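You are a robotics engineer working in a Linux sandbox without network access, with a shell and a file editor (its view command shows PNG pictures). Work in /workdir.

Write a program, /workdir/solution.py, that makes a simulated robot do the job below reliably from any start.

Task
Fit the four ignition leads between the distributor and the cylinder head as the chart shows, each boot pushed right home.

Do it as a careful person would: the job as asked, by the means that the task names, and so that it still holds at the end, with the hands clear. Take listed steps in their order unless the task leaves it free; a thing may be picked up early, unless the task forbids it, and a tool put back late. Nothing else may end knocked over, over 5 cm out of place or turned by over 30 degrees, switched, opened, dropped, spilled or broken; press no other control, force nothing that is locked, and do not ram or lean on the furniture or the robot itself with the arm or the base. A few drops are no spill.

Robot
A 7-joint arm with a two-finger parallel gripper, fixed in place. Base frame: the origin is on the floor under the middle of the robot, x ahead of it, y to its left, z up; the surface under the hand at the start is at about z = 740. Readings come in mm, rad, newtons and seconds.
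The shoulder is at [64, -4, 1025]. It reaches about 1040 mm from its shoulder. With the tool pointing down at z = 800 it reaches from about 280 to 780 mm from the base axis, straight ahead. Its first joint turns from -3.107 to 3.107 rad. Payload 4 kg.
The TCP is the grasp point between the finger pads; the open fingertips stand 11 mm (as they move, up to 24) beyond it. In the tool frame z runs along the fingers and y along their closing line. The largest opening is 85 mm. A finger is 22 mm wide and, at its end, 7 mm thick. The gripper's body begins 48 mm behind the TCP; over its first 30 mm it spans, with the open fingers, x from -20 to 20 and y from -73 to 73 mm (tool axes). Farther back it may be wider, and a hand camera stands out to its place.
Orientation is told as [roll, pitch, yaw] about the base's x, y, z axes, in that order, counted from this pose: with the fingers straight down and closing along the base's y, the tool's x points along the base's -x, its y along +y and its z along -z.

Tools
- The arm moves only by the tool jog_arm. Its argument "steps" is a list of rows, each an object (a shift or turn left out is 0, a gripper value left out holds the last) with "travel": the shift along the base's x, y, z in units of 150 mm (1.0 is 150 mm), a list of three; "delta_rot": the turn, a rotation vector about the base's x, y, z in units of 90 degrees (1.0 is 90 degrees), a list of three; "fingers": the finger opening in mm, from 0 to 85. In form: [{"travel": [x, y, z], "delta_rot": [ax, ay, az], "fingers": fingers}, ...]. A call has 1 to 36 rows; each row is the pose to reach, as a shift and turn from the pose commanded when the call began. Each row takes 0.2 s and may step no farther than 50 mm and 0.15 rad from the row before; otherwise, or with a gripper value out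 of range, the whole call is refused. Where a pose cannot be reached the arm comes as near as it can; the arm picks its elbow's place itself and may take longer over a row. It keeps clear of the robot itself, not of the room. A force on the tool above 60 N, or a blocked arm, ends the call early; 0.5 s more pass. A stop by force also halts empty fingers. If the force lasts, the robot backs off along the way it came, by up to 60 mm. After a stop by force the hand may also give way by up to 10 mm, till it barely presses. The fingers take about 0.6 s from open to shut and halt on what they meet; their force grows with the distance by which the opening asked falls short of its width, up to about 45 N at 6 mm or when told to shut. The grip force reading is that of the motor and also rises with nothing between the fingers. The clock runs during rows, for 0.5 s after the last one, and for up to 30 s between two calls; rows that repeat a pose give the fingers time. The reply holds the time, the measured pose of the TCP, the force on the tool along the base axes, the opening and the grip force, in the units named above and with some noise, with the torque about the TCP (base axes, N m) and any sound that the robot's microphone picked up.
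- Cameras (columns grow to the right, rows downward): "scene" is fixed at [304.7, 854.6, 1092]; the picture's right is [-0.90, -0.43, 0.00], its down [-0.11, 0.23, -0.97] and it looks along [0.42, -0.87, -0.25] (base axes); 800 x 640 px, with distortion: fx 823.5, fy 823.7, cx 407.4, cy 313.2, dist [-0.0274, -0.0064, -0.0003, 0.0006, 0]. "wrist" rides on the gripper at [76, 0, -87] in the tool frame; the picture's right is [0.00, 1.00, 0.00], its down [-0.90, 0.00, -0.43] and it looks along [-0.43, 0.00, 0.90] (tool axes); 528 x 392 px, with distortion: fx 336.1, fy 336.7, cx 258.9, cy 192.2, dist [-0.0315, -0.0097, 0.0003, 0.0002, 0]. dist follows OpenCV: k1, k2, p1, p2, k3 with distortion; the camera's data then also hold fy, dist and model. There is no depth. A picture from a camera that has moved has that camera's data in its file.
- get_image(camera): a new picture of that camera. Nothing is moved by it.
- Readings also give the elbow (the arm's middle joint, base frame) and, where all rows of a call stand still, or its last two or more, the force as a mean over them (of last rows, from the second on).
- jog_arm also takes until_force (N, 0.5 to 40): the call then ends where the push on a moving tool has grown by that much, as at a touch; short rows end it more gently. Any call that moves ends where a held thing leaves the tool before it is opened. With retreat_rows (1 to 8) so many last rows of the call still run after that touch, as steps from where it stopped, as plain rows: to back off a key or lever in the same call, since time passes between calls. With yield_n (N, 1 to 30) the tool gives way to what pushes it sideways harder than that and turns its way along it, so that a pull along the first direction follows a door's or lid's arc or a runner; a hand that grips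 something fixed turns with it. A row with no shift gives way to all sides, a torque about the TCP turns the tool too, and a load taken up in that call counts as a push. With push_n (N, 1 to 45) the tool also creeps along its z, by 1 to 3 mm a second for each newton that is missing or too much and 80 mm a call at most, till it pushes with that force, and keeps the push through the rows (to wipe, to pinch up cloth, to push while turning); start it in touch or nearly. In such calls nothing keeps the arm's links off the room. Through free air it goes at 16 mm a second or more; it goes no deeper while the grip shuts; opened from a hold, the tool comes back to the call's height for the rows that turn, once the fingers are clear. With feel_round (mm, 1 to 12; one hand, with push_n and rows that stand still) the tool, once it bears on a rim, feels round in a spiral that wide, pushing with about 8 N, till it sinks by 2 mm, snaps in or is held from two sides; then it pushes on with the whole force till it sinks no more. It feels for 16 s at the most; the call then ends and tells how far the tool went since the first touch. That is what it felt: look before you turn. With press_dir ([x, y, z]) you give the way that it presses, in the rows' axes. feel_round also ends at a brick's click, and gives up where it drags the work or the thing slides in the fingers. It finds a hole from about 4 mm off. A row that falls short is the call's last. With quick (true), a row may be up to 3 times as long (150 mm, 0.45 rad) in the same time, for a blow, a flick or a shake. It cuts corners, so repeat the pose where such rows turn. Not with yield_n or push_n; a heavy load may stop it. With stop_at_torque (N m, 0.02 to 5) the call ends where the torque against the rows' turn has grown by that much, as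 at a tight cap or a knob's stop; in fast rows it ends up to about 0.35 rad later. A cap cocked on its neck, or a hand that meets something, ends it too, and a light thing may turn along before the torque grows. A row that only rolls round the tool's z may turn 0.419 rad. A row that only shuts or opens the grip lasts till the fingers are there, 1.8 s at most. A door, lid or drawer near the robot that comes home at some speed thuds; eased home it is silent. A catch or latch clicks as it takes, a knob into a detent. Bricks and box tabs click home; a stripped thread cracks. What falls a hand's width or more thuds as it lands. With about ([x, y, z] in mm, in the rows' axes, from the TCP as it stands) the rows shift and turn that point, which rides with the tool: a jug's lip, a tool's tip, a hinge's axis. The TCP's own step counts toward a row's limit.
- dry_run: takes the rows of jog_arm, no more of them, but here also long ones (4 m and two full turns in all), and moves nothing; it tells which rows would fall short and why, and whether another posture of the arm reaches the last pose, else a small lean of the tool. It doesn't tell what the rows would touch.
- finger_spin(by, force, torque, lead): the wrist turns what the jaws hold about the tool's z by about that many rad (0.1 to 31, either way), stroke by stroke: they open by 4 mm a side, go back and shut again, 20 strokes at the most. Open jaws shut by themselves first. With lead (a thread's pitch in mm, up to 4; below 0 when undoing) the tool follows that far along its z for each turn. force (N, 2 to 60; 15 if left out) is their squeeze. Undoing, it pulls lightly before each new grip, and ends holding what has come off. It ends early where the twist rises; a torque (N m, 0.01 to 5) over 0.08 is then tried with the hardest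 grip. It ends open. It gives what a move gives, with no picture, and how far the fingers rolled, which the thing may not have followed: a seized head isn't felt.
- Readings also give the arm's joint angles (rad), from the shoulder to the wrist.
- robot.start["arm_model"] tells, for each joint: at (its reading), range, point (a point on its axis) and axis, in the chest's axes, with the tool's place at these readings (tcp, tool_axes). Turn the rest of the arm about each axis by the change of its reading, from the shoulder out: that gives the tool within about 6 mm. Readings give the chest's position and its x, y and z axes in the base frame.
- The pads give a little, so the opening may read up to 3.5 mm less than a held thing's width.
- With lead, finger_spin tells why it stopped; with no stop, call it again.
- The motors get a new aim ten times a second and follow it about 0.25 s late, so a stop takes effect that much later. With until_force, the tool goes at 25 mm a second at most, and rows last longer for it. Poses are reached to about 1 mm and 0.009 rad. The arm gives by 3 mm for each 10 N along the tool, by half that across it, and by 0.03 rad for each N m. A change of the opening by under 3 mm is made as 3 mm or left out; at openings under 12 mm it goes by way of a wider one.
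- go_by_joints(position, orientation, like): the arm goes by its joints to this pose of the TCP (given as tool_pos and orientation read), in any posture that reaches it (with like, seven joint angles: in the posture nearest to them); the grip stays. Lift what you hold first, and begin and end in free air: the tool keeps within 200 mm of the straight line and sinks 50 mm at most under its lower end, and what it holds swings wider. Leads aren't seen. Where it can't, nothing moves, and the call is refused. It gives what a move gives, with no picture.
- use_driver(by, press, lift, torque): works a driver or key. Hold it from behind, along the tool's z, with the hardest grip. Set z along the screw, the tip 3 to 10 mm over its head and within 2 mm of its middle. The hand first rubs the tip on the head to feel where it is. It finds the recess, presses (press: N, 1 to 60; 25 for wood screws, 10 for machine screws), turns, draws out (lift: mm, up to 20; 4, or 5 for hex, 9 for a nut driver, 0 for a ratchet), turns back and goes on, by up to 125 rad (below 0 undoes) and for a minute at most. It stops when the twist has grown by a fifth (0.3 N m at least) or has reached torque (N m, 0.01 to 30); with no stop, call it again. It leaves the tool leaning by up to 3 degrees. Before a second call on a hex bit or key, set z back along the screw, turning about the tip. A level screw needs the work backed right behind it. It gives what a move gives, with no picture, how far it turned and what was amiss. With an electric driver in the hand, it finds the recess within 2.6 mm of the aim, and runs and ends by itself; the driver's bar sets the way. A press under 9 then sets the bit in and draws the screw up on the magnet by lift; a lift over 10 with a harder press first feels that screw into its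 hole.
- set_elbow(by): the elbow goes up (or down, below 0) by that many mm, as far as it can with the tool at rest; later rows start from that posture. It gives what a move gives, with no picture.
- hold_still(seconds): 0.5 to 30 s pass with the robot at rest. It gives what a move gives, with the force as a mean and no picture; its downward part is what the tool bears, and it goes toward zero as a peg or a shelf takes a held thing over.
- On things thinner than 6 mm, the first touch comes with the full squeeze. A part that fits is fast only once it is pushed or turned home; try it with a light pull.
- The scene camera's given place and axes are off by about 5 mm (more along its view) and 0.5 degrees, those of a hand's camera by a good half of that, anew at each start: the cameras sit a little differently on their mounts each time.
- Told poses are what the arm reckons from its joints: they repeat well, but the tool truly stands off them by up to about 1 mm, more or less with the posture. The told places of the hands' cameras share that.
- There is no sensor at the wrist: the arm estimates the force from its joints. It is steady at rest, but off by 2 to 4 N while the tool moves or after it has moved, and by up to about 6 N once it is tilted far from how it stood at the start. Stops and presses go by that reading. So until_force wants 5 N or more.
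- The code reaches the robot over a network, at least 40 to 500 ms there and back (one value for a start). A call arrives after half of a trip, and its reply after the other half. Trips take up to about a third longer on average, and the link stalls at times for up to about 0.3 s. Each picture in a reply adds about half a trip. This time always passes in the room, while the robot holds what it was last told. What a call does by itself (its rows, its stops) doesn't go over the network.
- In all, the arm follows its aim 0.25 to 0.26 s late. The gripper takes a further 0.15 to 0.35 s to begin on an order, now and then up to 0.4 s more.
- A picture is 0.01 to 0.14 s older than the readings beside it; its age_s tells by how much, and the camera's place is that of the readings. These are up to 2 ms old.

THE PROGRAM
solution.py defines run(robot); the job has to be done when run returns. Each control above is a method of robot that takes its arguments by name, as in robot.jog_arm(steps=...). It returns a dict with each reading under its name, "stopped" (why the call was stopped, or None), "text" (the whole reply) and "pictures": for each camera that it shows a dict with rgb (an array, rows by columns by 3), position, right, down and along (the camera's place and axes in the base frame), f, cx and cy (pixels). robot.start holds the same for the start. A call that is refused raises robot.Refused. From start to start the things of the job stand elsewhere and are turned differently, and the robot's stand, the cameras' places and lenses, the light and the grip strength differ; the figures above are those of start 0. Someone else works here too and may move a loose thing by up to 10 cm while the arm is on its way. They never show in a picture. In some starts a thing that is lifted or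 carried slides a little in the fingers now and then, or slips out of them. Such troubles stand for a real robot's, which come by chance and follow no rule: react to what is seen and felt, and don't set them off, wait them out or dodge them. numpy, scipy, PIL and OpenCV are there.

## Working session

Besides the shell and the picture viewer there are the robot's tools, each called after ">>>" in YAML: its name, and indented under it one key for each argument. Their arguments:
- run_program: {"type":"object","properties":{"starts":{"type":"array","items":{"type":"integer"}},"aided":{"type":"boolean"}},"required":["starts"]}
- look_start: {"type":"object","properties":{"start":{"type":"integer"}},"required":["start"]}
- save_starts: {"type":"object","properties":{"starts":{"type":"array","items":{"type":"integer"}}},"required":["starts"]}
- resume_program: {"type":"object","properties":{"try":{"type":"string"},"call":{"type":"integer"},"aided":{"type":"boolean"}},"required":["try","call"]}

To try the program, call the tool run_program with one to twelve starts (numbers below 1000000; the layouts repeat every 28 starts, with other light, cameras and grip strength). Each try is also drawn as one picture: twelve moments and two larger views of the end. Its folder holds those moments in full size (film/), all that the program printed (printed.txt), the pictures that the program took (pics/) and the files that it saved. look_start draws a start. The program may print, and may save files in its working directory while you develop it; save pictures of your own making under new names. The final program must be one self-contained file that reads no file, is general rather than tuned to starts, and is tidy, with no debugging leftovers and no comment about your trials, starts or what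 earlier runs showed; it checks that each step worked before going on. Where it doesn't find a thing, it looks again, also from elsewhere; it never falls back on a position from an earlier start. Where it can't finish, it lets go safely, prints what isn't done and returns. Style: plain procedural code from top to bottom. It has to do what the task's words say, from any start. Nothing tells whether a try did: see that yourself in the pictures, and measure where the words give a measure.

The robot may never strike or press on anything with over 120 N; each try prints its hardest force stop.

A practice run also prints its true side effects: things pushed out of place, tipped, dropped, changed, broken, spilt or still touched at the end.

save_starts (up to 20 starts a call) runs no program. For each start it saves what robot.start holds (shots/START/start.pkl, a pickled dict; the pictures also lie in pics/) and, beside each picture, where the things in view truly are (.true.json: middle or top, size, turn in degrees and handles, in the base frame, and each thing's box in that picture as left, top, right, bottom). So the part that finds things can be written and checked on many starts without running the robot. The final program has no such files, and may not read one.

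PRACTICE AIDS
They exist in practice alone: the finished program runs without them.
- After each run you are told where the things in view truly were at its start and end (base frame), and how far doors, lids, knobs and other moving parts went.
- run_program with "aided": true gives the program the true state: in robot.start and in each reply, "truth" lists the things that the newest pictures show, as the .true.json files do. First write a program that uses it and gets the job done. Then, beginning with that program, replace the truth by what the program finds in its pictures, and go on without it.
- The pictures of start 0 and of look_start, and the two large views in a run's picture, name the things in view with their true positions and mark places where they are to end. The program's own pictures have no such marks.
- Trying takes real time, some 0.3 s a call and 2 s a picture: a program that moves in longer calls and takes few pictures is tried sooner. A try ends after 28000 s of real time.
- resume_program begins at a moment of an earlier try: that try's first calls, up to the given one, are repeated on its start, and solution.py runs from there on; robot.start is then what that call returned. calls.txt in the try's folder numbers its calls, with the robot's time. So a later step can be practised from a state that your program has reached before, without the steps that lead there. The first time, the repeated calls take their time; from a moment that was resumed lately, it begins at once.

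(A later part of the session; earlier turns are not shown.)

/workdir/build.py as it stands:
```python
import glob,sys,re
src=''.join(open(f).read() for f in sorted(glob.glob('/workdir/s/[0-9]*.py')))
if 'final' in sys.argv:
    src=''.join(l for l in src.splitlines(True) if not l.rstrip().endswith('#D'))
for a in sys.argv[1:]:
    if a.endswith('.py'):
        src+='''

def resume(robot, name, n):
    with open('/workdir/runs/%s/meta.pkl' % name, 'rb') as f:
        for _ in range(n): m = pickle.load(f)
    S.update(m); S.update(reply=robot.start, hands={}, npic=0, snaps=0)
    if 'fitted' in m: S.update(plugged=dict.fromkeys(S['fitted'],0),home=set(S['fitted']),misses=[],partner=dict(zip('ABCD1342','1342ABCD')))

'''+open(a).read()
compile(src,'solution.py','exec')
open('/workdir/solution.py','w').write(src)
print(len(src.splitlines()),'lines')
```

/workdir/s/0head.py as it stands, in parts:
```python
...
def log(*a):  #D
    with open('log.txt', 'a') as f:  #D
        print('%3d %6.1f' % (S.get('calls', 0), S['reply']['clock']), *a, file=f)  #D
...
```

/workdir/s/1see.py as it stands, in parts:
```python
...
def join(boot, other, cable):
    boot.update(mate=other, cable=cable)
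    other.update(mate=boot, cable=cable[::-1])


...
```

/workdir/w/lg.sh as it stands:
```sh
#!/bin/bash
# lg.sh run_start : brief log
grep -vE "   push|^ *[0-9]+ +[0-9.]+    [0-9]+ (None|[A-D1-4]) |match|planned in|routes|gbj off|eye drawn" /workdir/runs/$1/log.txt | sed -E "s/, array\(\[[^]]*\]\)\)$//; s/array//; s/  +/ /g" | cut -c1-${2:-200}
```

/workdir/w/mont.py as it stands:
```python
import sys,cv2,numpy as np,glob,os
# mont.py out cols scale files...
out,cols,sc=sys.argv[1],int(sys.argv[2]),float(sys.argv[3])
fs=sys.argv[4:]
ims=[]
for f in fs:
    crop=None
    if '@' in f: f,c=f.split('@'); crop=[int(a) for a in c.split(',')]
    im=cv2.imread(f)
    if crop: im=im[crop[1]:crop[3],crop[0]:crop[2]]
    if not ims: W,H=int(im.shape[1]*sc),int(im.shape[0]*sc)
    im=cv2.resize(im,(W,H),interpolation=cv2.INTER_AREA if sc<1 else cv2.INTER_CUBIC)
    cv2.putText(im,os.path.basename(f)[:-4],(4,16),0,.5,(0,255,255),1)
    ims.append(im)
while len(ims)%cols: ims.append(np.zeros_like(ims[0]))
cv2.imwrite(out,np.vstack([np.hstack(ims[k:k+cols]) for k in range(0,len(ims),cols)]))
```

```bash
cd /workdir; w/lg.sh 015_start15 170 | sed 's/np.float64//g; s/array//g' | grep -v " at \[\|shut\| pre "
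```

```text
 0 865.7 plan C 206 4 ('kind (35, False, 5.8) w 28 grip 0.40 static 2.24 carry 0.00 strain 0.17 about -175 swing [563. 25. 740.] lean 165', ([809.96, 281.12, 746.89])
 10 893.7 measure [1, 2] q 0.70 [-0.6 0.29 0.87] [ 0.01 0.03 -0. ] 0.96 [809.36 281.41 747.76] [ 0.95 -0.31 0. ] ERR [ 0.01 -0.51 -0.26] tilt 90/90 yaw 72/71.0
 10 893.7 plan C 96 7 ('kind (55, False, 5.8) w 28 grip 0.70 static 2.60 carry 0.00 strain 0.14 about 168 swing [584. 31. 740.] lean 150', ([809.36, 281.41, 747.76])
 19 914.2 hand 4 [-0.12 -0.51 -0.08] [ 0. -0. -0.] 15.5 ERR [ 0.02 -0.46 -0.45] tilt 89/90 yaw 71/71.0
 24 934.2 hand 5 [-0.48 0.08 -0.27] [-0. 0. 0.] 14.8 ERR [-0.8 0.34 -1.17] tilt 0/5 yaw 43/174.0
 35 950.2 press C stuck [1.3 0.5 2.3]
 44 962.5 press C stuck [ 2.1 -1.3 1.3]
 49 970.7 seat 6 [(([-0.1 , -0.17, -0. ]), ([ 0., 0., -1.])), (([-0.21, -0.48, 5.54]), ([ 0., 0., -1.]))] ERR [-2.01 1.11 -5.75] tilt 0/5 yaw 90/174.0
 49 970.7 seated C stuck 5.544366619509333
 66 1002.4 survey [7, 8, 9, 10, 11, 12, 13] 2.4s [0.91, 0.96, 0.87, 0.91, 0.94, 0.86, 0.96, 0.04]
 66 1002.4 plan C 4749 2 ('kind (35, False, 11.0) w 28 grip 0.00 static 0.02 carry 0.00 strain 0.15 about 10 swing [576. 30. 740.] lean 180', ([566.99, 82.11, 801.79])
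 76 1031.2 measure [14, 15] q 0.67 [ 0.91 -0.66 0.35] [-0.05 0.04 0. ] 0.32 [567.9 81.45 802.14] [-0.05 0.04 -1. ] ERR [-0.44 -0.11 0.11] tilt 4/5 yaw 50/174.0
 76 1031.2 plan C 5976 1 ('kind (45, False, 11.0) w 28 grip 0.00 static 0.02 carry 0.00 strain 0.05 about -0 swing [579. 30. 740.] lean 240', ([567.9 , 81.45, 802.14])
 87 1053.5 hand 17 [-0.01 0.23 -0.01] [-0. 0. 0.] 14.8 ERR [-0.26 -0.29 0.09] tilt 5/5 yaw 51/174.0
 91 1063.4 hand 18 [ 0.78 -0.07 0.46] [ 0. -0. -0.] 14.8 ERR [-0.45 0.34 0.64] tilt 0/0 yaw 98/174.0
103 1080.6 jog: None snap [ 2.2 1. 22.7]
108 1087.5 press C home [2.2 1.2 1.4]
113 1095.5 seat 19 [(([ 0.06, -0.09, -0.14]), ([-0., 0., -1.])), (([-0.52, -1.2 , 0.41]), ([-0., 0., -1.]))] ERR [-0.01 0.11 0.25] tilt 0/0 yaw 90/174.0
113 1095.5 seated C home -0.14482190757121316
126 1118.7 survey [20, 21, 22, 23, 24] 2.1s [0.92, 0.94, 0.81, 0.97, 0.96, 0.85, 0.94, 0.04]
126 1118.7 plan 4 2225 28 ('kind (25, False, 11.0) w 28 grip 0.10 static 0.51 carry 0.06 strain 0.13 about 75 swing 79.0 lean 270', ([ 511.02, -140.07, 753.17])
132 1136.0 measure [25, 26] q 0.78 [ 0.06 -1.07 -0.22] [-0. -0.01 0.01] 0.83 [ 511.08 -141.14 752.94] [-0.15 -0.59 -0.79] ERR [0.07 0.53 0.25] tilt 38/38 yaw 165/16.0
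132 1136.0 plan 4 2385 21 ('kind (25, False, 11.0) w 28 grip 0.10 static 0.51 carry 0.06 strain 0.13 about 74 swing 79.0 lean 270', ([ 511.08, -141.14, 752.94])
140 1148.8 hand 28 [-0.23 -0.11 -0.15] [-0. -0. 0.] 15.8 ERR [ 0.07 -0.74 -0.81] tilt 37/38 yaw 165/16.0
143 1155.8 hand 29 [-0.39 0.04 -0.25] [-0. -0. 0.] 15.8 ERR [ 0.54 -0.18 -1.07] tilt 1/1 yaw 154/96.0
157 1175.7 press 4 stuck [2.2 0. 2.8]
166 1187.9 press 4 stuck [1.4 0. 3.4]
168 1191.5 short [-0.5 0.48 -3.04] [ 0. 0. -0.] [-0. 1.17 0.78 0.75 -1.09 1.62 -1.04]
171 1196.0 seat 30 [(([ 0.1 , -1.51, -2.25]), ([-0., 0., -1.])), (([ 0.13, -0.15, 4.77]), ([ 0.01, 0.01, -1. ]))] ERR [-0.43 -0.43 -4.79] tilt 0/1 yaw 90/9
171 1196.0 seated 4 stuck 4.765065774357254
183 1218.6 survey [31, 32, 33, 34, 35] 1.8s [0.91, 0.96, 0.87, 0.96, 0.96, 0.86, 0.97, 0.86]
183 1218.6 ===== 4 0
183 1218.6 plan 4 1310 3 ('kind (35, False, 11.0) w 28 grip 0.00 static 0.00 carry 0.06 strain 0.06 about 5 swing 0.0 lean 255', ([723.57, 7.57, 806.97])
189 1241.3 measure [36, 37] q 0.58 [-0.04 -0. -0.77] [-0. -0.03 0. ] 0.36 [723.54 7.56 806.21] [-0. -0.03 -1. ] ERR [-0.43 0. -0.8 ] tilt 2/1 yaw 175/97.0
189 1241.3 plan 4 1671 3 ('kind (45, False, 11.0) w 28 grip 0.00 static 0.00 carry 0.06 strain 0.06 about -5 swing 0.0 lean 240', ([723.54, 7.56, 806.21])
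197 1253.7 hand 39 [-0.02 -0.07 -0.01] [-0. -0. 0.] 15.5 ERR [-0.43 -0.02 -0.14] tilt 1/1 yaw 13/97.0
200 1257.5 hand 40 [-0.36 -0.21 -0.21] [ 0. -0. -0.] 15.5 ERR [-0.83 -0.31 -0.41] tilt 0/1 yaw 94/91.0
214 1277.2 jog: None snap [ 0.5 -0.7 23. ]
219 1284.1 press 4 home [3.3 0.9 1.9]
221 1287.7 short [-2.44 2.18 -1.74] [-0. 0.01 0. ] [-0.4 0.95 -0.04 1.38 -0.98 0.95 -1.07]
224 1292.3 seat 41 [(([ 0.12, -0.06, 0.05]), ([ 0.01, 0.01, -1. ])), (([-0.02, 0.01, 5. ]), ([-0.01, 0.01, -1. ]))] ERR [-0.43 0.57 0.21] tilt 0/1 yaw 90/9
224 1292.3 seated 4 home 0.048795843188599974
```

```bash
cd /workdir && python3 build.py && ls runs/015_start15 && cat > w/sm.py <<'E'
import sys,glob,re,numpy as np
def nums(s): return [float(x) for x in re.findall(r'-?\d+\.?\d*(?:e-?\d+)?',s)]
for d in sorted(glob.glob('/workdir/runs/%s*'%sys.argv[1]),key=lambda d:int(d.split('start')[1])):
    out=[]
    try: L=open(d+'/log.txt').read().splitlines()
    except FileNotFoundError: continue
    for l in L:
        m=re.match(r' *(\d+) +([\d.]+) +(.*)',l)
        if not m: continue
        c,t,s=m.groups()
        if s.startswith('====='): out.append('| %s@%s'%(s.split()[1],c))
        elif s.startswith('plan '):
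            k=re.search(r"kind \((\d+), (\w)\w+, ([\d.]+)\).*static ([\d.]+) carry ([\d.]+) strain ([\d.]+)",s)
            if out and out[-1].startswith('k'): out.pop()
            out.append('k%s%s/%.0f=%.0f'%(k[1],'f'*(k[2]=='T'),float(k[3]),float(k[4])+float(k[5])+float(k[6])) if k else 'NOPLAN')
        elif s.startswith('shift plan'): out.append('SHIFT'+('-none' if s.endswith('None') else ''))
        elif s.startswith('jog:'):
            if 'None snap' in s: out.append('%.0fN'%nums(s)[-1])
            else: out.append('<%s@%s>'%(s[5:s.index('[')].replace('None','').strip()[:40],c))
        elif s.startswith('press') and 'home' not in s: out.append(s.split()[2].upper())
        elif s.startswith('routes') and min(nums(s))>0: out.append('route%.0f@%s'%(min(nums(s)),c))
        elif s.startswith('refused'): out.append('refused@'+c)
        elif s.startswith('no view'): out.append('noview')
        elif s.startswith('gbj off') and not s.endswith('None'): out.append('GBJSTOP@'+c)
        elif s.startswith('hand') and np.linalg.norm(nums(s)[1:4])>1.3: out.append('slid%.1f'%np.linalg.norm(nums(s)[1:4]))
        elif s.startswith('short') and np.linalg.norm(nums(s)[:3])>4: out.append('short%.0f@%s'%(np.linalg.norm(nums(s)[:3]),c))
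        elif s.startswith('seated') and abs(nums(s.split()[-1])[0])>1.2: out.append('h%.1f'%float(s.split()[-1]))
    pr=open(d+'/printed.txt').read()
    print(d.split('/')[-1],t,'s',pr.count('is fitted'),'fitted',' '.join(out))
E
```

```text
1522 lines
calls.txt
film
film.png
log.txt
meta.pkl
pics
printed.txt
solution.py
```

>>> run_program:
  starts: [1,3,4,5,6,7,8,13,18,19,20,22]
  aided: true

```text
start 1: the program ran to its end; ended at 922 s after 603 calls; force stops 0; side effects: none; picture: runs/016_start1/film.png
truly, at the start (base frame, mm): ignition lead middle [643.0, 136.0, 749.0]; ignition lead boot middle [507.0, 155.0, 748.0], turned 71.0 degrees; ignition lead boot middle [759.0, 71.0, 748.0], turned 70.0 degrees; ignition lead middle [640.0, 313.0, 744.0]; ignition lead boot middle [508.0, 337.0, 747.0], turned 69.0 degrees; ignition lead boot middle [755.0, 243.0, 747.0], turned 69.0 degrees; ignition lead middle [618.0, -241.0, 744.0]; ignition lead boot middle [488.0, -205.0, 747.0], turned 85.0 degrees; ignition lead boot middle [751.0, -227.0, 747.0], turned 85.0 degrees; ignition lead middle [638.0, -365.0, 744.0]; ignition lead boot middle [507.0, -396.0, 747.0], turned 114.0 degrees; ignition lead boot middle [749.0, -290.0, 747.0], turned 114.0 degrees
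truly, at the end (base frame, mm): ignition lead middle [599.0, 18.0, 872.0]; ignition lead boot middle [517.0, -12.0, 809.0], turned 80.0 degrees; ignition lead boot middle [674.0, -5.0, 815.0], turned 21.0 degrees; ignition lead middle [645.0, 14.0, 847.0]; ignition lead boot middle [675.0, 62.0, 815.0], turned 158.0 degrees; ignition lead boot middle [574.0, -12.0, 809.0], turned -41.0 degrees; ignition lead middle [616.0, -97.0, 879.0]; ignition lead boot middle [573.0, -68.0, 809.0], turned 49.0 degrees; ignition lead boot middle [674.0, -74.0, 815.0], turned -52.0 degrees; ignition lead middle [588.0, -121.0, 862.0]; ignition lead boot middle [517.0, -68.0, 809.0], turned 52.0 degrees; ignition lead boot middle [674.0, -142.0, 815.0], turned -43.0 degrees
Lead A-1 is fitted.
Lead B-3 is fitted.
Lead C-4 is fitted.
Lead D-2 is fitted.

start 3: the program ran to its end; ended at 741 s after 474 calls; force stops 0; side effects: none; picture: runs/016_start3/film.png
truly, at the start (base frame, mm): ignition lead middle [633.0, 202.0, 755.0]; ignition lead boot middle [492.0, 193.0, 747.0], turned 84.0 degrees; ignition lead boot middle [758.0, 168.0, 748.0], turned 80.0 degrees; ignition lead middle [655.0, 364.0, 744.0]; ignition lead boot middle [524.0, 334.0, 747.0], turned 93.0 degrees; ignition lead boot middle [788.0, 346.0, 747.0], turned 93.0 degrees; ignition lead middle [654.0, -178.0, 744.0]; ignition lead boot middle [520.0, -171.0, 747.0], turned 98.0 degrees; ignition lead boot middle [781.0, -136.0, 747.0], turned 98.0 degrees; ignition lead middle [619.0, -266.0, 744.0]; ignition lead boot middle [485.0, -281.0, 747.0], turned 107.0 degrees; ignition lead boot middle [737.0, -203.0, 747.0], turned 107.0 degrees
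truly, at the end (base frame, mm): ignition lead middle [601.0, 115.0, 872.0]; ignition lead boot middle [517.0, 88.0, 809.0], turned 82.0 degrees; ignition lead boot middle [674.0, 94.0, 815.0], turned 17.0 degrees; ignition lead middle [643.0, 113.0, 847.0]; ignition lead boot middle [674.0, 162.0, 815.0], turned 161.0 degrees; ignition lead boot middle [574.0, 88.0, 809.0], turned -39.0 degrees; ignition lead middle [591.0, -17.0, 857.0]; ignition lead boot middle [517.0, 32.0, 809.0], turned 67.0 degrees; ignition lead boot middle [674.0, -42.0, 815.0], turned -56.0 degrees; ignition lead middle [623.0, 5.0, 852.0]; ignition lead boot middle [572.0, 32.0, 809.0], turned 67.0 degrees; ignition lead boot middle [674.0, 26.0, 815.0], turned -61.0 degrees
Lead A-1 is fitted.
Lead B-3 is fitted.
Lead C-4 is fitted.
Lead D-2 is fitted.

start 4: the program ran to its end; ended at 799 s after 495 calls; force stops 0; side effects: none; picture: runs/016_start4/film.png
truly, at the start (base frame, mm): ignition lead middle [677.0, 111.0, 750.0]; ignition lead boot middle [545.0, 77.0, 748.0], turned 95.0 degrees; ignition lead boot middle [809.0, 103.0, 748.0], turned 96.0 degrees; ignition lead middle [628.0, 270.0, 744.0]; ignition lead boot middle [505.0, 217.0, 747.0], turned 103.0 degrees; ignition lead boot middle [762.0, 276.0, 747.0], turned 103.0 degrees; ignition lead middle [640.0, -245.0, 744.0]; ignition lead boot middle [508.0, -219.0, 747.0], turned 89.0 degrees; ignition lead boot middle [772.0, -222.0, 747.0], turned 89.0 degrees; ignition lead middle [704.0, -381.0, 744.0]; ignition lead boot middle [570.0, -365.0, 747.0], turned 93.0 degrees; ignition lead boot middle [834.0, -349.0, 747.0], turned 93.0 degrees
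truly, at the end (base frame, mm): ignition lead middle [649.0, 14.0, 873.0]; ignition lead boot middle [567.0, -12.0, 809.0], turned 64.0 degrees; ignition lead boot middle [723.0, -6.0, 815.0], turned 38.0 degrees; ignition lead middle [699.0, -4.0, 860.0]; ignition lead boot middle [724.0, 61.0, 815.0], turned 173.0 degrees; ignition lead boot middle [624.0, -13.0, 809.0], turned -54.0 degrees; ignition lead middle [670.0, -96.0, 852.0]; ignition lead boot middle [623.0, -68.0, 809.0], turned 52.0 degrees; ignition lead boot middle [724.0, -74.0, 815.0], turned -65.0 degrees; ignition lead middle [639.0, -119.0, 858.0]; ignition lead boot middle [567.0, -68.0, 809.0], turned 52.0 degrees; ignition lead boot middle [724.0, -142.0, 815.0], turned -55.0 degrees
Lead A-1 is fitted.
Lead B-3 is fitted.
Lead C-4 is fitted.
Lead D-2 is fitted.

start 5: the program ran to its end; ended at 844 s after 482 calls; force stops 0; side effects: none; picture: runs/016_start5/film.png
truly, at the start (base frame, mm): ignition lead middle [705.0, 94.0, 753.0]; ignition lead boot middle [568.0, 111.0, 747.0], turned 73.0 degrees; ignition lead boot middle [820.0, 33.0, 747.0], turned 72.0 degrees; ignition lead middle [677.0, 280.0, 744.0]; ignition lead boot middle [543.0, 280.0, 747.0], turned 79.0 degrees; ignition lead boot middle [802.0, 232.0, 747.0], turned 79.0 degrees; ignition lead middle [689.0, -270.0, 744.0]; ignition lead boot middle [558.0, -239.0, 747.0], turned 87.0 degrees; ignition lead boot middle [822.0, -252.0, 747.0], turned 87.0 degrees; ignition lead middle [688.0, -392.0, 744.0]; ignition lead boot middle [560.0, -349.0, 747.0], turned 82.0 degrees; ignition lead boot middle [822.0, -386.0, 747.0], turned 82.0 degrees
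truly, at the end (base frame, mm): ignition lead middle [645.0, 16.0, 875.0]; ignition lead boot middle [567.0, -12.0, 809.0], turned 82.0 degrees; ignition lead boot middle [723.0, -6.0, 815.0], turned 23.0 degrees; ignition lead middle [698.0, -4.0, 861.0]; ignition lead boot middle [724.0, 61.0, 815.0], turned 163.0 degrees; ignition lead boot middle [624.0, -13.0, 809.0], turned -54.0 degrees; ignition lead middle [665.0, -98.0, 863.0]; ignition lead boot middle [622.0, -68.0, 809.0], turned 50.0 degrees; ignition lead boot middle [724.0, -74.0, 815.0], turned -60.0 degrees; ignition lead middle [638.0, -119.0, 864.0]; ignition lead boot middle [567.0, -68.0, 809.0], turned 52.0 degrees; ignition lead boot middle [724.0, -142.0, 815.0], turned -75.0 degrees
Lead A-1 is fitted.
Lead B-3 is fitted.
Lead C-4 is fitted.
Lead D-2 is fitted.

start 6: the program ran to its end; ended at 757 s after 511 calls; force stops 0; side effects: none; picture: runs/016_start6/film.png
truly, at the start (base frame, mm): ignition lead middle [636.0, 282.0, 744.0]; ignition lead boot middle [513.0, 229.0, 747.0], turned 103.0 degrees; ignition lead boot middle [771.0, 288.0, 747.0], turned 103.0 degrees; ignition lead middle [698.0, 406.0, 744.0]; ignition lead boot middle [565.0, 420.0, 747.0], turned 73.0 degrees; ignition lead boot middle [818.0, 345.0, 747.0], turned 73.0 degrees; ignition lead middle [671.0, -96.0, 744.0]; ignition lead boot middle [550.0, -35.0, 747.0], turned 74.0 degrees; ignition lead boot middle [804.0, -109.0, 747.0], turned 74.0 degrees; ignition lead middle [684.0, -195.0, 744.0]; ignition lead boot middle [552.0, -169.0, 747.0], turned 90.0 degrees; ignition lead boot middle [816.0, -171.0, 747.0], turned 90.0 degrees
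truly, at the end (base frame, mm): ignition lead middle [643.0, 168.0, 870.0]; ignition lead boot middle [567.0, 138.0, 809.0], turned 67.0 degrees; ignition lead boot middle [724.0, 144.0, 816.0], turned 5.0 degrees; ignition lead middle [692.0, 163.0, 847.0]; ignition lead boot middle [725.0, 212.0, 815.0], turned 154.0 degrees; ignition lead boot middle [624.0, 138.0, 809.0], turned -39.0 degrees; ignition lead middle [665.0, 49.0, 868.0]; ignition lead boot middle [623.0, 82.0, 809.0], turned 52.0 degrees; ignition lead boot middle [724.0, 76.0, 815.0], turned -48.0 degrees; ignition lead middle [635.0, 26.0, 869.0]; ignition lead boot middle [567.0, 82.0, 809.0], turned -7.0 degrees; ignition lead boot middle [724.0, 8.0, 815.0], turned -39.0 degrees
Lead A-1 is fitted.
Lead B-3 is fitted.
Lead C-4 is fitted.
Lead D-2 is fitted.

start 7: the program ran to its end; ended at 744 s after 476 calls; force stops 0; side effects: none; picture: runs/016_start7/film.png
truly, at the start (base frame, mm): ignition lead middle [639.0, 318.0, 744.0]; ignition lead boot middle [520.0, 258.0, 747.0], turned 107.0 degrees; ignition lead boot middle [773.0, 333.0, 747.0], turned 107.0 degrees; ignition lead middle [627.0, 412.0, 744.0]; ignition lead boot middle [494.0, 396.0, 747.0], turned 86.0 degrees; ignition lead boot middle [757.0, 379.0, 747.0], turned 86.0 degrees; ignition lead middle [656.0, -108.0, 744.0]; ignition lead boot middle [524.0, -80.0, 747.0], turned 89.0 degrees; ignition lead boot middle [788.0, -86.0, 747.0], turned 89.0 degrees; ignition lead middle [713.0, -213.0, 744.0]; ignition lead boot middle [578.0, -204.0, 747.0], turned 97.0 degrees; ignition lead boot middle [840.0, -172.0, 747.0], turned 97.0 degrees
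truly, at the end (base frame, mm): ignition lead middle [699.0, 142.0, 858.0]; ignition lead boot middle [725.0, 211.0, 815.0], turned 177.0 degrees; ignition lead boot middle [624.0, 137.0, 809.0], turned -55.0 degrees; ignition lead middle [643.0, 158.0, 879.0]; ignition lead boot middle [724.0, 144.0, 815.0], turned 98.0 degrees; ignition lead boot middle [567.0, 138.0, 809.0], turned -52.0 degrees; ignition lead middle [669.0, 51.0, 859.0]; ignition lead boot middle [623.0, 82.0, 809.0], turned 67.0 degrees; ignition lead boot middle [724.0, 76.0, 815.0], turned -55.0 degrees; ignition lead middle [636.0, 27.0, 869.0]; ignition lead boot middle [567.0, 82.0, 809.0], turned -7.0 degrees; ignition lead boot middle [724.0, 8.0, 815.0], turned -42.0 degrees
Lead A-1 is fitted.
Lead B-3 is fitted.
Lead C-4 is fitted.
Lead D-2 is fitted.

start 8: the program ran to its end; ended at 773 s after 523 calls; force stops 0; side effects: none; picture: runs/016_start8/film.png
truly, at the start (base frame, mm): ignition lead middle [657.0, 260.0, 744.0]; ignition lead boot middle [525.0, 235.0, 747.0], turned 91.0 degrees; ignition lead boot middle [789.0, 238.0, 747.0], turned 91.0 degrees; ignition lead middle [680.0, 329.0, 744.0]; ignition lead boot middle [551.0, 295.0, 747.0], turned 94.0 degrees; ignition lead boot middle [814.0, 315.0, 747.0], turned 94.0 degrees; ignition lead middle [672.0, -173.0, 744.0]; ignition lead boot middle [543.0, -137.0, 747.0], turned 85.0 degrees; ignition lead boot middle [806.0, -159.0, 747.0], turned 85.0 degrees; ignition lead middle [707.0, -292.0, 744.0]; ignition lead boot middle [573.0, -297.0, 747.0], turned 103.0 degrees; ignition lead boot middle [830.0, -238.0, 747.0], turned 103.0 degrees
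truly, at the end (base frame, mm): ignition lead middle [698.0, 55.0, 861.0]; ignition lead boot middle [724.0, 112.0, 815.0], turned 172.0 degrees; ignition lead boot middle [624.0, 37.0, 810.0], turned -54.0 degrees; ignition lead middle [646.0, 39.0, 883.0]; ignition lead boot middle [724.0, 44.0, 815.0], turned 122.0 degrees; ignition lead boot middle [567.0, 38.0, 809.0], turned -53.0 degrees; ignition lead middle [671.0, -45.0, 853.0]; ignition lead boot middle [623.0, -18.0, 809.0], turned 51.0 degrees; ignition lead boot middle [724.0, -24.0, 815.0], turned -72.0 degrees; ignition lead middle [639.0, -69.0, 862.0]; ignition lead boot middle [567.0, -18.0, 809.0], turned 52.0 degrees; ignition lead boot middle [724.0, -93.0, 815.0], turned -58.0 degrees
Lead A-1 is fitted.
Lead B-3 is fitted.
Lead C-4 is fitted.
Lead D-2 is fitted.

start 13: the program ran to its end; ended at 849 s after 483 calls; force stops 0; side effects: none; picture: runs/016_start13/film.png
truly, at the start (base frame, mm): ignition lead middle [624.0, 127.0, 749.0]; ignition lead boot middle [492.0, 92.0, 748.0], turned 97.0 degrees; ignition lead boot middle [759.0, 129.0, 748.0], turned 99.0 degrees; ignition lead middle [672.0, 306.0, 744.0]; ignition lead boot middle [552.0, 247.0, 747.0], turned 106.0 degrees; ignition lead boot middle [806.0, 319.0, 747.0], turned 106.0 degrees; ignition lead middle [657.0, -170.0, 753.0]; ignition lead boot middle [518.0, -178.0, 747.0], turned 104.0 degrees; ignition lead boot middle [774.0, -113.0, 747.0], turned 104.0 degrees; ignition lead middle [642.0, -326.0, 744.0]; ignition lead boot middle [508.0, -307.0, 747.0], turned 92.0 degrees; ignition lead boot middle [772.0, -296.0, 747.0], turned 92.0 degrees
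truly, at the end (base frame, mm): ignition lead middle [598.0, 15.0, 872.0]; ignition lead boot middle [517.0, -12.0, 809.0], turned 82.0 degrees; ignition lead boot middle [674.0, -6.0, 815.0], turned 15.0 degrees; ignition lead middle [643.0, 13.0, 847.0]; ignition lead boot middle [674.0, 62.0, 815.0], turned 158.0 degrees; ignition lead boot middle [574.0, -12.0, 809.0], turned -39.0 degrees; ignition lead middle [614.0, -106.0, 861.0]; ignition lead boot middle [573.0, -68.0, 809.0], turned 51.0 degrees; ignition lead boot middle [674.0, -74.0, 815.0], turned -64.0 degrees; ignition lead middle [589.0, -119.0, 870.0]; ignition lead boot middle [517.0, -68.0, 809.0], turned 52.0 degrees; ignition lead boot middle [674.0, -142.0, 815.0], turned -67.0 degrees
Lead A-1 is fitted.
Lead B-3 is fitted.
Lead C-4 is fitted.
Lead D-2 is fitted.

start 18: the program ran to its end; ended at 702 s after 472 calls; force stops 0; side effects: none; picture: runs/016_start18/film.png
truly, at the start (base frame, mm): ignition lead middle [609.0, 50.0, 753.0]; ignition lead boot middle [471.0, 74.0, 747.0], turned 72.0 degrees; ignition lead boot middle [713.0, -22.0, 747.0], turned 62.0 degrees; ignition lead middle [533.0, 220.0, 744.0]; ignition lead boot middle [410.0, 167.0, 747.0], turned 103.0 degrees; ignition lead boot middle [667.0, 227.0, 747.0], turned 103.0 degrees; ignition lead middle [585.0, -320.0, 744.0]; ignition lead boot middle [451.0, -311.0, 747.0], turned 97.0 degrees; ignition lead boot middle [713.0, -281.0, 747.0], turned 97.0 degrees; ignition lead middle [577.0, -398.0, 744.0]; ignition lead boot middle [444.0, -422.0, 747.0], turned 111.0 degrees; ignition lead boot middle [691.0, -329.0, 747.0], turned 111.0 degrees
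truly, at the end (base frame, mm): ignition lead middle [552.0, -35.0, 874.0]; ignition lead boot middle [467.0, -62.0, 809.0], turned 82.0 degrees; ignition lead boot middle [624.0, -56.0, 815.0], turned -25.0 degrees; ignition lead middle [594.0, -36.0, 848.0]; ignition lead boot middle [624.0, 12.0, 815.0], turned 151.0 degrees; ignition lead boot middle [524.0, -62.0, 809.0], turned -40.0 degrees; ignition lead middle [568.0, -151.0, 857.0]; ignition lead boot middle [523.0, -118.0, 809.0], turned 51.0 degrees; ignition lead boot middle [624.0, -124.0, 815.0], turned -51.0 degrees; ignition lead middle [541.0, -169.0, 861.0]; ignition lead boot middle [467.0, -118.0, 809.0], turned 52.0 degrees; ignition lead boot middle [624.0, -192.0, 815.0], turned -64.0 degrees
Lead A-1 is fitted.
Lead B-3 is fitted.
Lead C-4 is fitted.
Lead D-2 is fitted.

start 19: the program ran to its end; ended at 901 s after 553 calls; force stops 0; side effects: none; picture: runs/016_start19/film.png
truly, at the start (base frame, mm): ignition lead middle [650.0, 260.0, 750.0]; ignition lead boot middle [513.0, 276.0, 748.0], turned 73.0 degrees; ignition lead boot middle [766.0, 199.0, 748.0], turned 72.0 degrees; ignition lead middle [607.0, 424.0, 744.0]; ignition lead boot middle [484.0, 372.0, 747.0], turned 103.0 degrees; ignition lead boot middle [741.0, 430.0, 747.0], turned 103.0 degrees; ignition lead middle [638.0, -74.0, 744.0]; ignition lead boot middle [518.0, -13.0, 747.0], turned 74.0 degrees; ignition lead boot middle [772.0, -87.0, 747.0], turned 74.0 degrees; ignition lead middle [582.0, -143.0, 744.0]; ignition lead boot middle [454.0, -101.0, 747.0], turned 82.0 degrees; ignition lead boot middle [716.0, -137.0, 747.0], turned 82.0 degrees
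truly, at the end (base frame, mm): ignition lead middle [600.0, 165.0, 870.0]; ignition lead boot middle [517.0, 138.0, 809.0], turned -9.0 degrees; ignition lead boot middle [674.0, 144.0, 815.0], turned 26.0 degrees; ignition lead middle [647.0, 164.0, 845.0]; ignition lead boot middle [674.0, 212.0, 815.0], turned 154.0 degrees; ignition lead boot middle [574.0, 138.0, 809.0], turned -39.0 degrees; ignition lead middle [623.0, 56.0, 852.0]; ignition lead boot middle [573.0, 82.0, 809.0], turned 67.0 degrees; ignition lead boot middle [674.0, 76.0, 815.0], turned -62.0 degrees; ignition lead middle [586.0, 26.0, 869.0]; ignition lead boot middle [517.0, 82.0, 809.0], turned 0.0 degrees; ignition lead boot middle [674.0, 8.0, 815.0], turned -18.0 degrees
Lead A-1 is fitted.
Lead B-3 is fitted.
Lead C-4 is fitted.
Lead D-2 is fitted.

start 20: the program ran to its end; ended at 768 s after 478 calls; force stops 0; side effects: none; picture: runs/016_start20/film.png
truly, at the start (base frame, mm): ignition lead middle [683.0, 235.0, 755.0]; ignition lead boot middle [539.0, 221.0, 747.0], turned 89.0 degrees; ignition lead boot middle [808.0, 214.0, 748.0], turned 76.0 degrees; ignition lead middle [648.0, 402.0, 744.0]; ignition lead boot middle [519.0, 366.0, 747.0], turned 95.0 degrees; ignition lead boot middle [782.0, 390.0, 747.0], turned 95.0 degrees; ignition lead middle [658.0, -68.0, 744.0]; ignition lead boot middle [534.0, -17.0, 747.0], turned 78.0 degrees; ignition lead boot middle [792.0, -71.0, 747.0], turned 78.0 degrees; ignition lead middle [731.0, -234.0, 744.0]; ignition lead boot middle [596.0, -240.0, 747.0], turned 103.0 degrees; ignition lead boot middle [853.0, -179.0, 747.0], turned 103.0 degrees
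truly, at the end (base frame, mm): ignition lead middle [656.0, 160.0, 872.0]; ignition lead boot middle [567.0, 138.0, 809.0], turned 68.0 degrees; ignition lead boot middle [724.0, 144.0, 815.0], turned 0.0 degrees; ignition lead middle [692.0, 163.0, 847.0]; ignition lead boot middle [725.0, 212.0, 815.0], turned 152.0 degrees; ignition lead boot middle [624.0, 138.0, 809.0], turned -39.0 degrees; ignition lead middle [668.0, 50.0, 860.0]; ignition lead boot middle [623.0, 82.0, 809.0], turned 52.0 degrees; ignition lead boot middle [724.0, 76.0, 815.0], turned -51.0 degrees; ignition lead middle [635.0, 26.0, 868.0]; ignition lead boot middle [567.0, 82.0, 809.0], turned -7.0 degrees; ignition lead boot middle [724.0, 8.0, 815.0], turned -39.0 degrees
Lead A-1 is fitted.
Lead B-3 is fitted.
Lead C-4 is fitted.
Lead D-2 is fitted.

start 22: the program ran to its end; ended at 991 s after 561 calls; force stops 0; side effects: none; picture: runs/016_start22/film.png
truly, at the start (base frame, mm): ignition lead middle [710.0, 218.0, 750.0]; ignition lead boot middle [579.0, 252.0, 748.0], turned 65.0 degrees; ignition lead boot middle [819.0, 140.0, 748.0], turned 64.0 degrees; ignition lead middle [647.0, 342.0, 744.0]; ignition lead boot middle [513.0, 340.0, 747.0], turned 81.0 degrees; ignition lead boot middle [774.0, 298.0, 747.0], turned 81.0 degrees; ignition lead middle [679.0, -92.0, 749.0]; ignition lead boot middle [550.0, -50.0, 748.0], turned 81.0 degrees; ignition lead boot middle [811.0, -91.0, 748.0], turned 78.0 degrees; ignition lead middle [684.0, -283.0, 744.0]; ignition lead boot middle [557.0, -238.0, 747.0], turned 81.0 degrees; ignition lead boot middle [817.0, -279.0, 747.0], turned 81.0 degrees
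truly, at the end (base frame, mm): ignition lead middle [648.0, 117.0, 871.0]; ignition lead boot middle [567.0, 88.0, 809.0], turned 66.0 degrees; ignition lead boot middle [724.0, 94.0, 815.0], turned 11.0 degrees; ignition lead middle [692.0, 113.0, 847.0]; ignition lead boot middle [724.0, 162.0, 815.0], turned 159.0 degrees; ignition lead boot middle [624.0, 88.0, 809.0], turned -39.0 degrees; ignition lead middle [672.0, 0.0, 878.0]; ignition lead boot middle [623.0, 32.0, 809.0], turned 56.0 degrees; ignition lead boot middle [724.0, 25.0, 815.0], turned -67.0 degrees; ignition lead middle [655.0, 8.0, 861.0]; ignition lead boot middle [567.0, 32.0, 809.0], turned 67.0 degrees; ignition lead boot middle [724.0, -42.0, 815.0], turned -128.0 degrees
Lead A-1 is fitted.
Lead B-3 is fitted.
Lead C-4 is fitted.
Lead D-2 is fitted.
```

```bash
cd /workdir; python3 w/sm.py 016
```

```text
016_start1 922.0 s 4 fitted | A@31 k35/6=1 RIM 18N short4@79 | 1@94 k35/11=0 27N | D@158 k75f/6=1 RIM RIM RIM RIM RIM 32N h1.5 | 2@268 k35/11=2 RIM RIM 41N | B@361 k75f/6=2 RIM 31N | 3@433 k45/11=0 19N | C@489 k65/6=3 20N h1.4 refused@532 refused@532 refused@532 refused@532 refused@532 noview | 4@541 k55/11=1 20N
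016_start3 741.2 s 4 fitted | A@26 k35/6=1 25N | 1@76 k35/11=0 24N | D@134 k55/6=2 16N | 2@187 k35/11=3 29N | B@248 k55/6=3 slid1.4 26N | 3@307 k35/11=0 21N | C@366 k55/6=3 16N | 4@416 k35/11=0 30N
016_start4 798.5 s 4 fitted | A@31 k45/6=1 23N | 1@86 k35/11=0 20N | D@144 k75f/6=1 23N | 2@201 k35/11=6 28N short8@241 short21@243 | B@260 k75f/6=2 21N h2.8 | 3@313 k35/11=0 27N | C@375 k90f/6=3 24N h1.4 | 4@428 k45/11=0 27N
016_start5 843.8 s 4 fitted | A@29 k35/6=1 25N | 1@84 k35/11=0 24N | D@142 k75f/6=1 28N | 2@195 k35/11=6 28N short7@235 short24@237 | B@256 k75f/6=2 21N h2.7 | 3@309 k35/11=0 26N | C@368 k90f/6=3 29N | 4@422 k45/11=0 29N
016_start6 757.3 s 4 fitted | A@29 k35/6=1 29N | 1@87 k35/11=0 24N | D@148 k75f/6=2 23N | 2@198 k25/11=4 27N h1.6 | B@258 k75f/6=3 20N | 3@312 k35/11=0 30N | C@376 k65/6=2 refused@388 | C@404 k75f/6=3 27N refused@443 | 4@455 k35/11=1 21N
016_start7 743.4 s 4 fitted | A@29 k45/6=1 26N | 1@84 k35/11=0 20N | D@141 k45/6=1 22N | 2@194 k25/6=7 28N short9@234 <stopped in row 7: the arm was blocked; t@236> refused@236 route0@238 GBJSTOP@239 route1@239 | B@254 k75f/6=3 25N | 3@307 k45/11=0 25N | C@363 k75f/6=4 30N refused@404 h2.2 | 4@416 k35/11=1 24N
016_start8 773.0 s 4 fitted | A@26 k35/6=1 RIM 42N | 1@108 k35/11=0 26N | D@167 k45/6=1 RIM 23N | 2@232 k35/11=6 24N short9@271 short5@273 | B@290 k75f/6=2 27N | 3@345 k35/11=0 28N | C@407 k75f/6=3 27N | 4@462 k35/11=0 33N
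016_start13 848.8 s 4 fitted | A@31 k35/6=1 31N | 1@84 k35/11=0 22N | D@144 k75f/6=1 32N | 2@196 k25/11=4 30N | B@257 k75f/6=2 24N | 3@310 k45/11=0 28N | C@370 k65/6=3 28N refused@412 refused@412 refused@412 refused@412 refused@412 noview | 4@421 k35/11=1 24N
016_start18 701.9 s 4 fitted | A@29 k35/6=2 22N | 1@82 k35/11=0 28N | D@140 k75f/6=1 26N refused@187 refused@187 refused@187 refused@187 | 2@193 k35/11=2 24N | B@251 k55/6=2 20N refused@293 | 3@303 k35/11=0 25N | C@361 k55/6=2 23N refused@400 refused@400 refused@400 refused@400 refused@400 noview | 4@409 k45/11=0 19N
016_start19 900.6 s 4 fitted | A@31 k35/6=1 24N | 1@84 k35/11=0 24N | D@141 k75f/6=2 route1@148 28N h3.1 | 2@200 k25/11=3 23N | B@256 k65/6=3 slid1.9 25N | 3@311 k35/11=0 22N | C@368 k65/6=3 29N h5.0 | C@425 k35/11=0 | C@448 k25/11=2 <pop@466> 20N h1.9 | 4@500 k25/11=0 23N
016_start20 767.2 s 4 fitted | A@29 k35/6=1 20N | 1@83 k35/11=0 26N | D@143 k75f/6=2 24N | 2@198 k25/11=3 25N | B@259 k75f/6=3 20N h2.6 | 3@311 k35/11=0 26N | C@371 k75f/6=2 22N h3.1 | 4@421 k35/11=1 20N
016_start22 990.3 s 4 fitted | A@28 k35/6=1 22N | 1@83 k35/11=0 26N | D@149 k75f/6=2 RIM RIM RIM RIM RIM 33N | 2@267 k35/11=5 24N | B@325 k75f/6=3 24N | 3@382 k45/11=0 21N | C@441 k75f/6=3 RIM 23N | 4@506 k45/11=3 22N
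```

```bash
cd /workdir && awk '($1>=194 && $1<=243)' runs/016_start7/log.txt | grep -v "push\|match\| None \[.*ERR\|ERR.*tilt 0/" | sed -E 's/  +/ /g' | cut -c1-260; echo;  awk '($1>=201 && $1<=244)' runs/016_start4/log.txt | grep "plan \|short" | sed -E 's/  +/ /g' | cut -c1-260; grep -A9 refused runs/016_start1/log.txt | grep "^ \[" ;  grep -A9 refused runs/016_start18/log.txt | grep "^ \[" | head -6; grep -A9 refused runs/016_start6/log.txt | grep "^ \["; grep -h "^Refused" runs/016*/log.txt | sort | uniq -c; ls runs/016_start7/pics | grep scene
```

```text
194 312.2 survey [44, 45, 46, 47, 48] 1.1s [0.93, 0.17, 0.15, 0.95, 0.96, 0.2, 0.49, 0.0]
194 312.2 ===== 2 0
194 312.2 plan 2 1382 41 ('kind (25, False, 5.8) w 28 grip 0.50 static 0.73 carry 4.42 strain 1.94 about -116 swing -59.0 lean 285', array([669.68, 325.03, 752.85]), array([ 0.46, 1.2 , 0.34, 0.44, -0.51, 1.54, 0.44]))
196 321.7 routes [0. 0.]
200 328.0 measure [49, 50] q 0.70 [0.42 0.32 0.55] [0. 0. 0.] 0.82 [670.1 325.35 753.4 ] [ 0.26 0.45 -0.85] ERR [-0.27 0.47 -0.51] tilt 31/32 yaw 150/-149.0
200 328.0 plan 2 1433 41 ('kind (25, False, 5.8) w 28 grip 0.50 static 0.73 carry 4.42 strain 1.94 about -115 swing -59.0 lean 285', array([670.1 , 325.35, 753.4 ]), array([ 0.46, 1.19, 0.34, 0.45, -0.52, 1.53, 0.44]))
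204 334.3 pre 51 [-0.14 -0.11 0.21] [-0.01 0. -0. ] ERR [-0.33 0.35 -0.28] tilt 31/32 yaw 151/-149.0
206 337.0 at [ 0.64 -0.54 -0.22] [ 0.1 1.8 -1.6]
207 338.2 shut 16.0 36.7 [ 0.74 -0.44 -0.42] [ 0.3 2. -1.2]
208 338.2 hand 52 [-0.1 -0.42 -0.07] [ 0. -0. -0.] 16.0 ERR [ 0.22 0.76 -0.43] tilt 31/32 yaw 151/-150.0
226 361.5 jog: None snap [-1. 3.3 27.7]
232 367.8 press 2 home [2.6 0.7 1.7]
234 370.6 short [-3.06 8.37 0.34] [0.01 0. 0.01] [ 0.09 1.22 0.46 0.52 -0.84 1.63 -1.15]
236 373.4 jog: stopped in row 7: the arm was blocked; the commanded pose is now the measured one None [-2.5 8.1 -1.3]
236 373.4 routes [1.01 1.22 0.69 0. ]
236 373.4 refused ^^^^^^^^^^^^^^^^^^^^^^^^^^^^^^^^^^^^^^^^^^^^^^^^^^^^^^^^^^^^
236 373.4 seated 2 home 0.04909228411440836
238 376.7 routes [17.14 1.97 1.34 0.37 1.34]
239 378.7 gbj off [ 0.03 1.27 0.39 0.33 -0.8 1.8 -1.13] [ 0. -0.15 0. 1.35 0. 1.3 0. ] the arm was blocked; the commanded pose is now the measured one
239 378.7 routes [15.38 4.17 3.43 1.08 3.43]
241 388.0 eye drawn in 0.1

201 337.1 plan 2 2143 41 ('kind (35, False, 11.0) w 28 grip 0.00 static 0.29 carry 4.86 strain 0.79 about -147 swing -101.0 lean 270', array([520.43, 188.89, 754.03]), array([ 0.15, 1.06, -0.56, 0.94, 0.34, 1.6 , 0.49]))
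205 350.1 plan 2 2294 41 ('kind (35, False, 11.0) w 28 grip 0.00 static 0.28 carry 4.83 strain 0.77 about -148 swing -101.0 lean 270', array([519.61, 188.75, 753.57]), array([ 0.15, 1.06, -0.55, 0.95, 0.34, 1.59, 0.53]))
241 396.7 short [-1.19 7.32 -1.15] [0. 0. 0.01] [-0.37 1.21 -0.24 0.63 -0.36 1.49 -1.24]
243 399.0 short [ -4.31 8.01 -19.07] [0.02 0.04 0.01] [-0.37 1.23 -0.23 0.4 -0.38 1.73 -1.32]
 [-1.68  0.4  -0.72  2.39 -1.27  0.93 -0.55] [-1.34 -0.45 -1.3   2.14 -0.52  0.49  0.02]
 [-1.68  0.4  -0.72  2.39 -1.27  0.93 -0.55] [-1.32 -0.45 -1.25  2.17 -0.62  0.49  0.14]
 [-1.68  0.4  -0.72  2.39 -1.27  0.93 -0.55] [-1.37 -0.54 -1.31  2.12 -0.51  0.56 -0.28]
 [-1.68  0.4  -0.72  2.39 -1.27  0.93 -0.55] [-1.36 -0.55 -1.26  2.15 -0.59  0.55 -0.18]
 [-1.68  0.4  -0.72  2.39 -1.27  0.93 -0.55] [-1.34 -0.56 -1.2   2.19 -0.72  0.55 -0.03]
 [-0.75  0.41 -0.52  1.49 -0.11  1.08  0.84] [-0.95 -0.37 -0.88  2.29 -0.35  0.44 -0.01]
 [-0.75  0.41 -0.52  1.49 -0.11  1.08  0.84] [-0.95 -0.37 -0.88  2.29 -0.36  0.44  0.01]
 [-0.75  0.41 -0.52  1.49 -0.11  1.08  0.84] [-0.95 -0.36 -0.87  2.29 -0.37  0.43  0.02]
 [-0.75  0.41 -0.52  1.49 -0.11  1.08  0.84] [-0.95 -0.36 -0.87  2.3  -0.38  0.43  0.03]
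 [-0.66 -0.02 -0.14  2.25 -0.58  0.8  -0.56] [-0.72 -0.29 -0.77  2.29 -0.    0.41 -0.38]
 [-1.41  0.21 -0.21  2.28 -1.03  1.15 -0.71] [-1.16 -0.48 -1.09  2.21 -0.34  0.55 -0.34]
 [0.03 0.11 0.24 1.26 0.67 0.5  0.17] [ 0.05  0.37  0.48  1.17  1.35 -0.29  0.33]
 [ 1.7   1.32  1.15  2.28 -1.51 -0.21 -0.13] [ 1.92  1.02  1.44  2.38 -1.93 -0.27  0.62]
     24 Refused: it found no way there; nothing moved
000_scene.json
000_scene.png
063_scene.json
063_scene.png
090_scene.json
090_scene.png
122_scene.json
122_scene.png
150_scene.json
150_scene.png
189_scene.json
189_scene.png
213_scene.json
213_scene.png
243_scene.json
243_scene.png
272_scene.json
272_scene.png
308_scene.json
308_scene.png
334_scene.json
334_scene.png
361_scene.json
361_scene.png
389_scene.json
389_scene.png
423_scene.json
423_scene.png
449_scene.json
449_scene.png
477_scene.json
477_scene.png
504_scene.json
504_scene.png
```

```bash
cd /workdir && ls runs/016_start7/pics | grep png | awk -F_ '$1>=240 && $1<=280' | tr '\n' ' '; ls runs/016_start4/pics | grep png | awk -F_ '$1>=245 && $1<=285' | tr '\n' ' '; P=runs/016_start7/pics; Q=runs/016_start4/pics; python3 w/mont.py w/a.png 3 1 $P/243_scene.png@130,130,658,522 $(ls $P/2{6,7}*_wrist.png | head -1) $P/272_scene.png@130,130,658,522 $(ls $Q/2{4,5}*_scene.png 2>/dev/null| head -1)@130,130,658,522 $(ls $Q/2{7,8}*_wrist.png | head -1) $(ls $Q/2{7,8}*_scene.png 2>/dev/null| head -1)@130,130,658,522
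```

```text
240_wrist.png 243_scene.png 244_wrist.png 269_wrist.png 272_scene.png 277_wrist.png 279_wrist.png 246_wrist.png 249_scene.png 250_wrist.png 276_wrist.png 279_scene.png 282_wrist.png 284_wrist.png 
```

View /workdir/w/a.png

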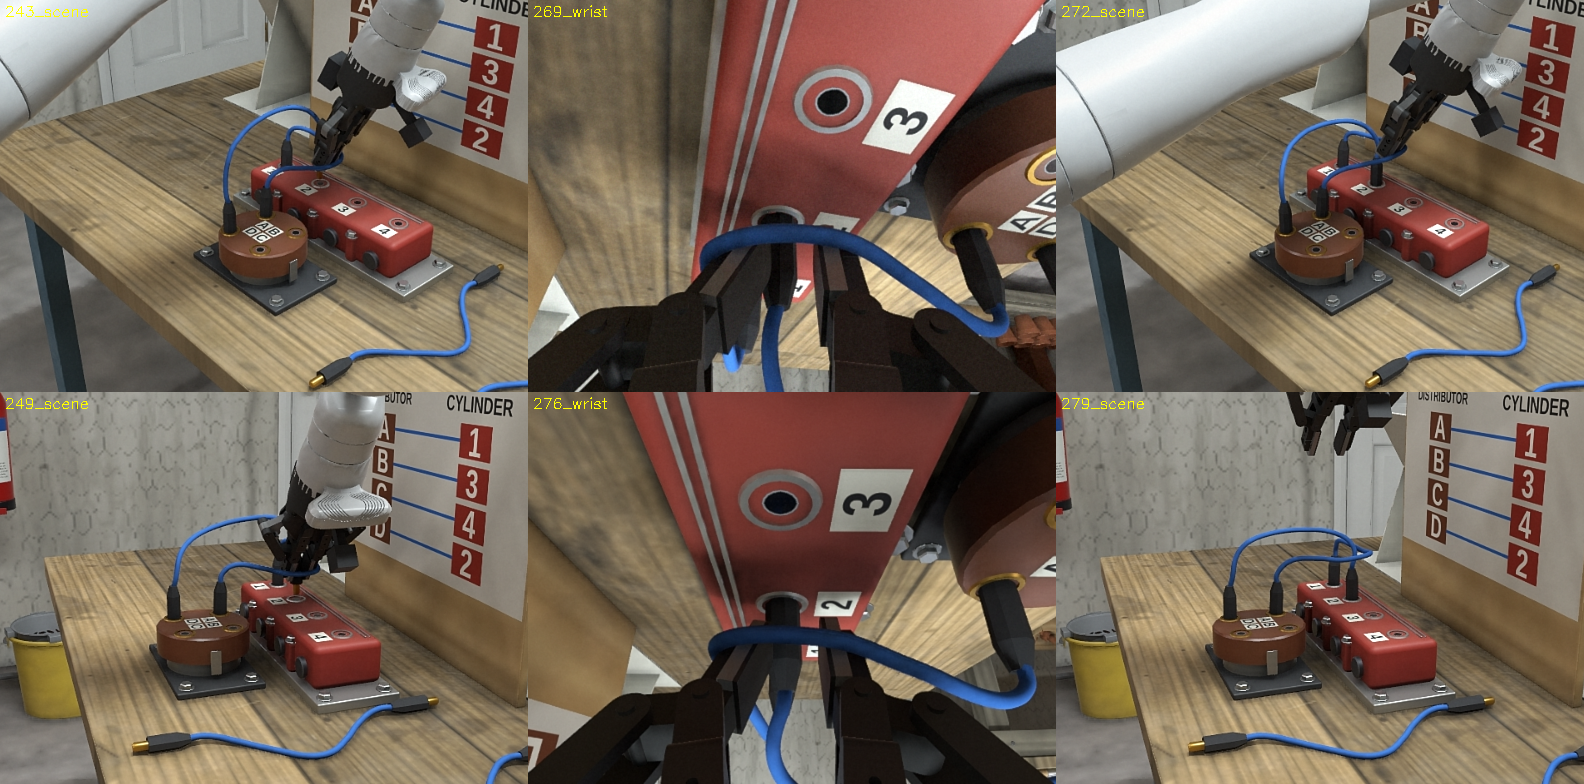

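```bash
cd /workdir && cat > w/tl.py <<'E'
import sys,glob,re,numpy as np
def nums(s): return [float(x) for x in re.findall(r'-?\d+\.?\d*(?:e-?\d+)?',s)]
rows=[]
for d in sorted(glob.glob('/workdir/runs/%s*'%sys.argv[1])):
    cur=None
    for l in open(d+'/log.txt'):
        m=re.match(r' *(\d+) +([\d.]+) +(.*)',l)
        if not m: continue
        c,t,s=m.groups()
        if s.startswith('====='): cur=dict(run=d.split('start')[1],n=s.split()[1],hand=[],rim=0,sh=None); rows.append(cur)
        elif s.startswith('plan ') and 'kind' in s: cur['k']=re.search(r"kind \((.*?)\)",s)[1]; cur['about']=nums(s[s.index('about'):])[0]
        elif s.startswith('shut'): cur['shut']=nums(s)
        elif s.startswith('hand') and 'ERR' in s: cur['hand'].append((nums(s)[1:4],nums(s[s.index('ERR'):])))
        elif s.startswith('press') and 'rim' in s: cur['rim']+=1
for r in sorted([r for r in rows if len(r['hand'])>1],key=lambda r:r['k']):
    e=r['hand'][1][1]
    if len(sys.argv)>2 and not r['rim'] and abs(e[4])<3: continue
    print(r['run'],r['n'],r['k'].replace('False, ','').replace('True, ','f '),'F%.0f dz %.1f'%(r['shut'][1],r['shut'][4]),'tilt',e[4],'err',np.round(e[:3],1),'rim',r['rim'])
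import collections
print(collections.Counter(r['k'] for r in rows if len(r['hand'])>1))
E
python3 w/tl.py 016 x
```

```text
19 C 25, 11.0 F38 dz 1.0 tilt 3.0 err [1.3 0.9 0.2] rim 0
1 2 35, 11.0 F43 dz 0.1 tilt 1.0 err [-0.5 -1.3  0.6] rim 2
1 A 35, 5.8 F43 dz -1.7 tilt 7.0 err [-0.8  0.4  0.4] rim 1
8 A 35, 5.8 F47 dz -1.0 tilt 1.0 err [-0.9 -0.1  0. ] rim 1
8 D 45, 5.8 F47 dz -1.0 tilt 3.0 err [-0.6  0.4  0.2] rim 1
19 B 65, 5.8 F38 dz -0.7 tilt 5.0 err [0.4 1.3 1.8] rim 0
1 D 75, f 5.8 F43 dz -1.6 tilt 9.0 err [-0.   1.   0.1] rim 5
1 B 75, f 5.8 F42 dz -1.3 tilt 9.0 err [ 0.2 -0.2 -0.2] rim 1
19 D 75, f 5.8 F38 dz -1.3 tilt 3.0 err [ 0.4 -0.  -0.4] rim 0
22 D 75, f 5.8 F46 dz -0.8 tilt 4.0 err [ 1.3  0.2 -0.3] rim 5
22 C 75, f 5.8 F46 dz -1.5 tilt 7.0 err [ 0.5 -0.  -0.7] rim 1
8 C 75, f 5.8 F47 dz -0.8 tilt 3.0 err [ 0.6 -0.1  0.6] rim 0
Counter({'35, False, 11.0': 33, '75, True, 5.8': 23, '35, False, 5.8': 10, '45, False, 11.0': 8, '25, False, 11.0': 6, '55, False, 5.8': 5, '65, False, 5.8': 4, '45, False, 5.8': 4, '90, True, 5.8': 2, '55, False, 11.0': 1, '25, False, 5.8': 1})
```

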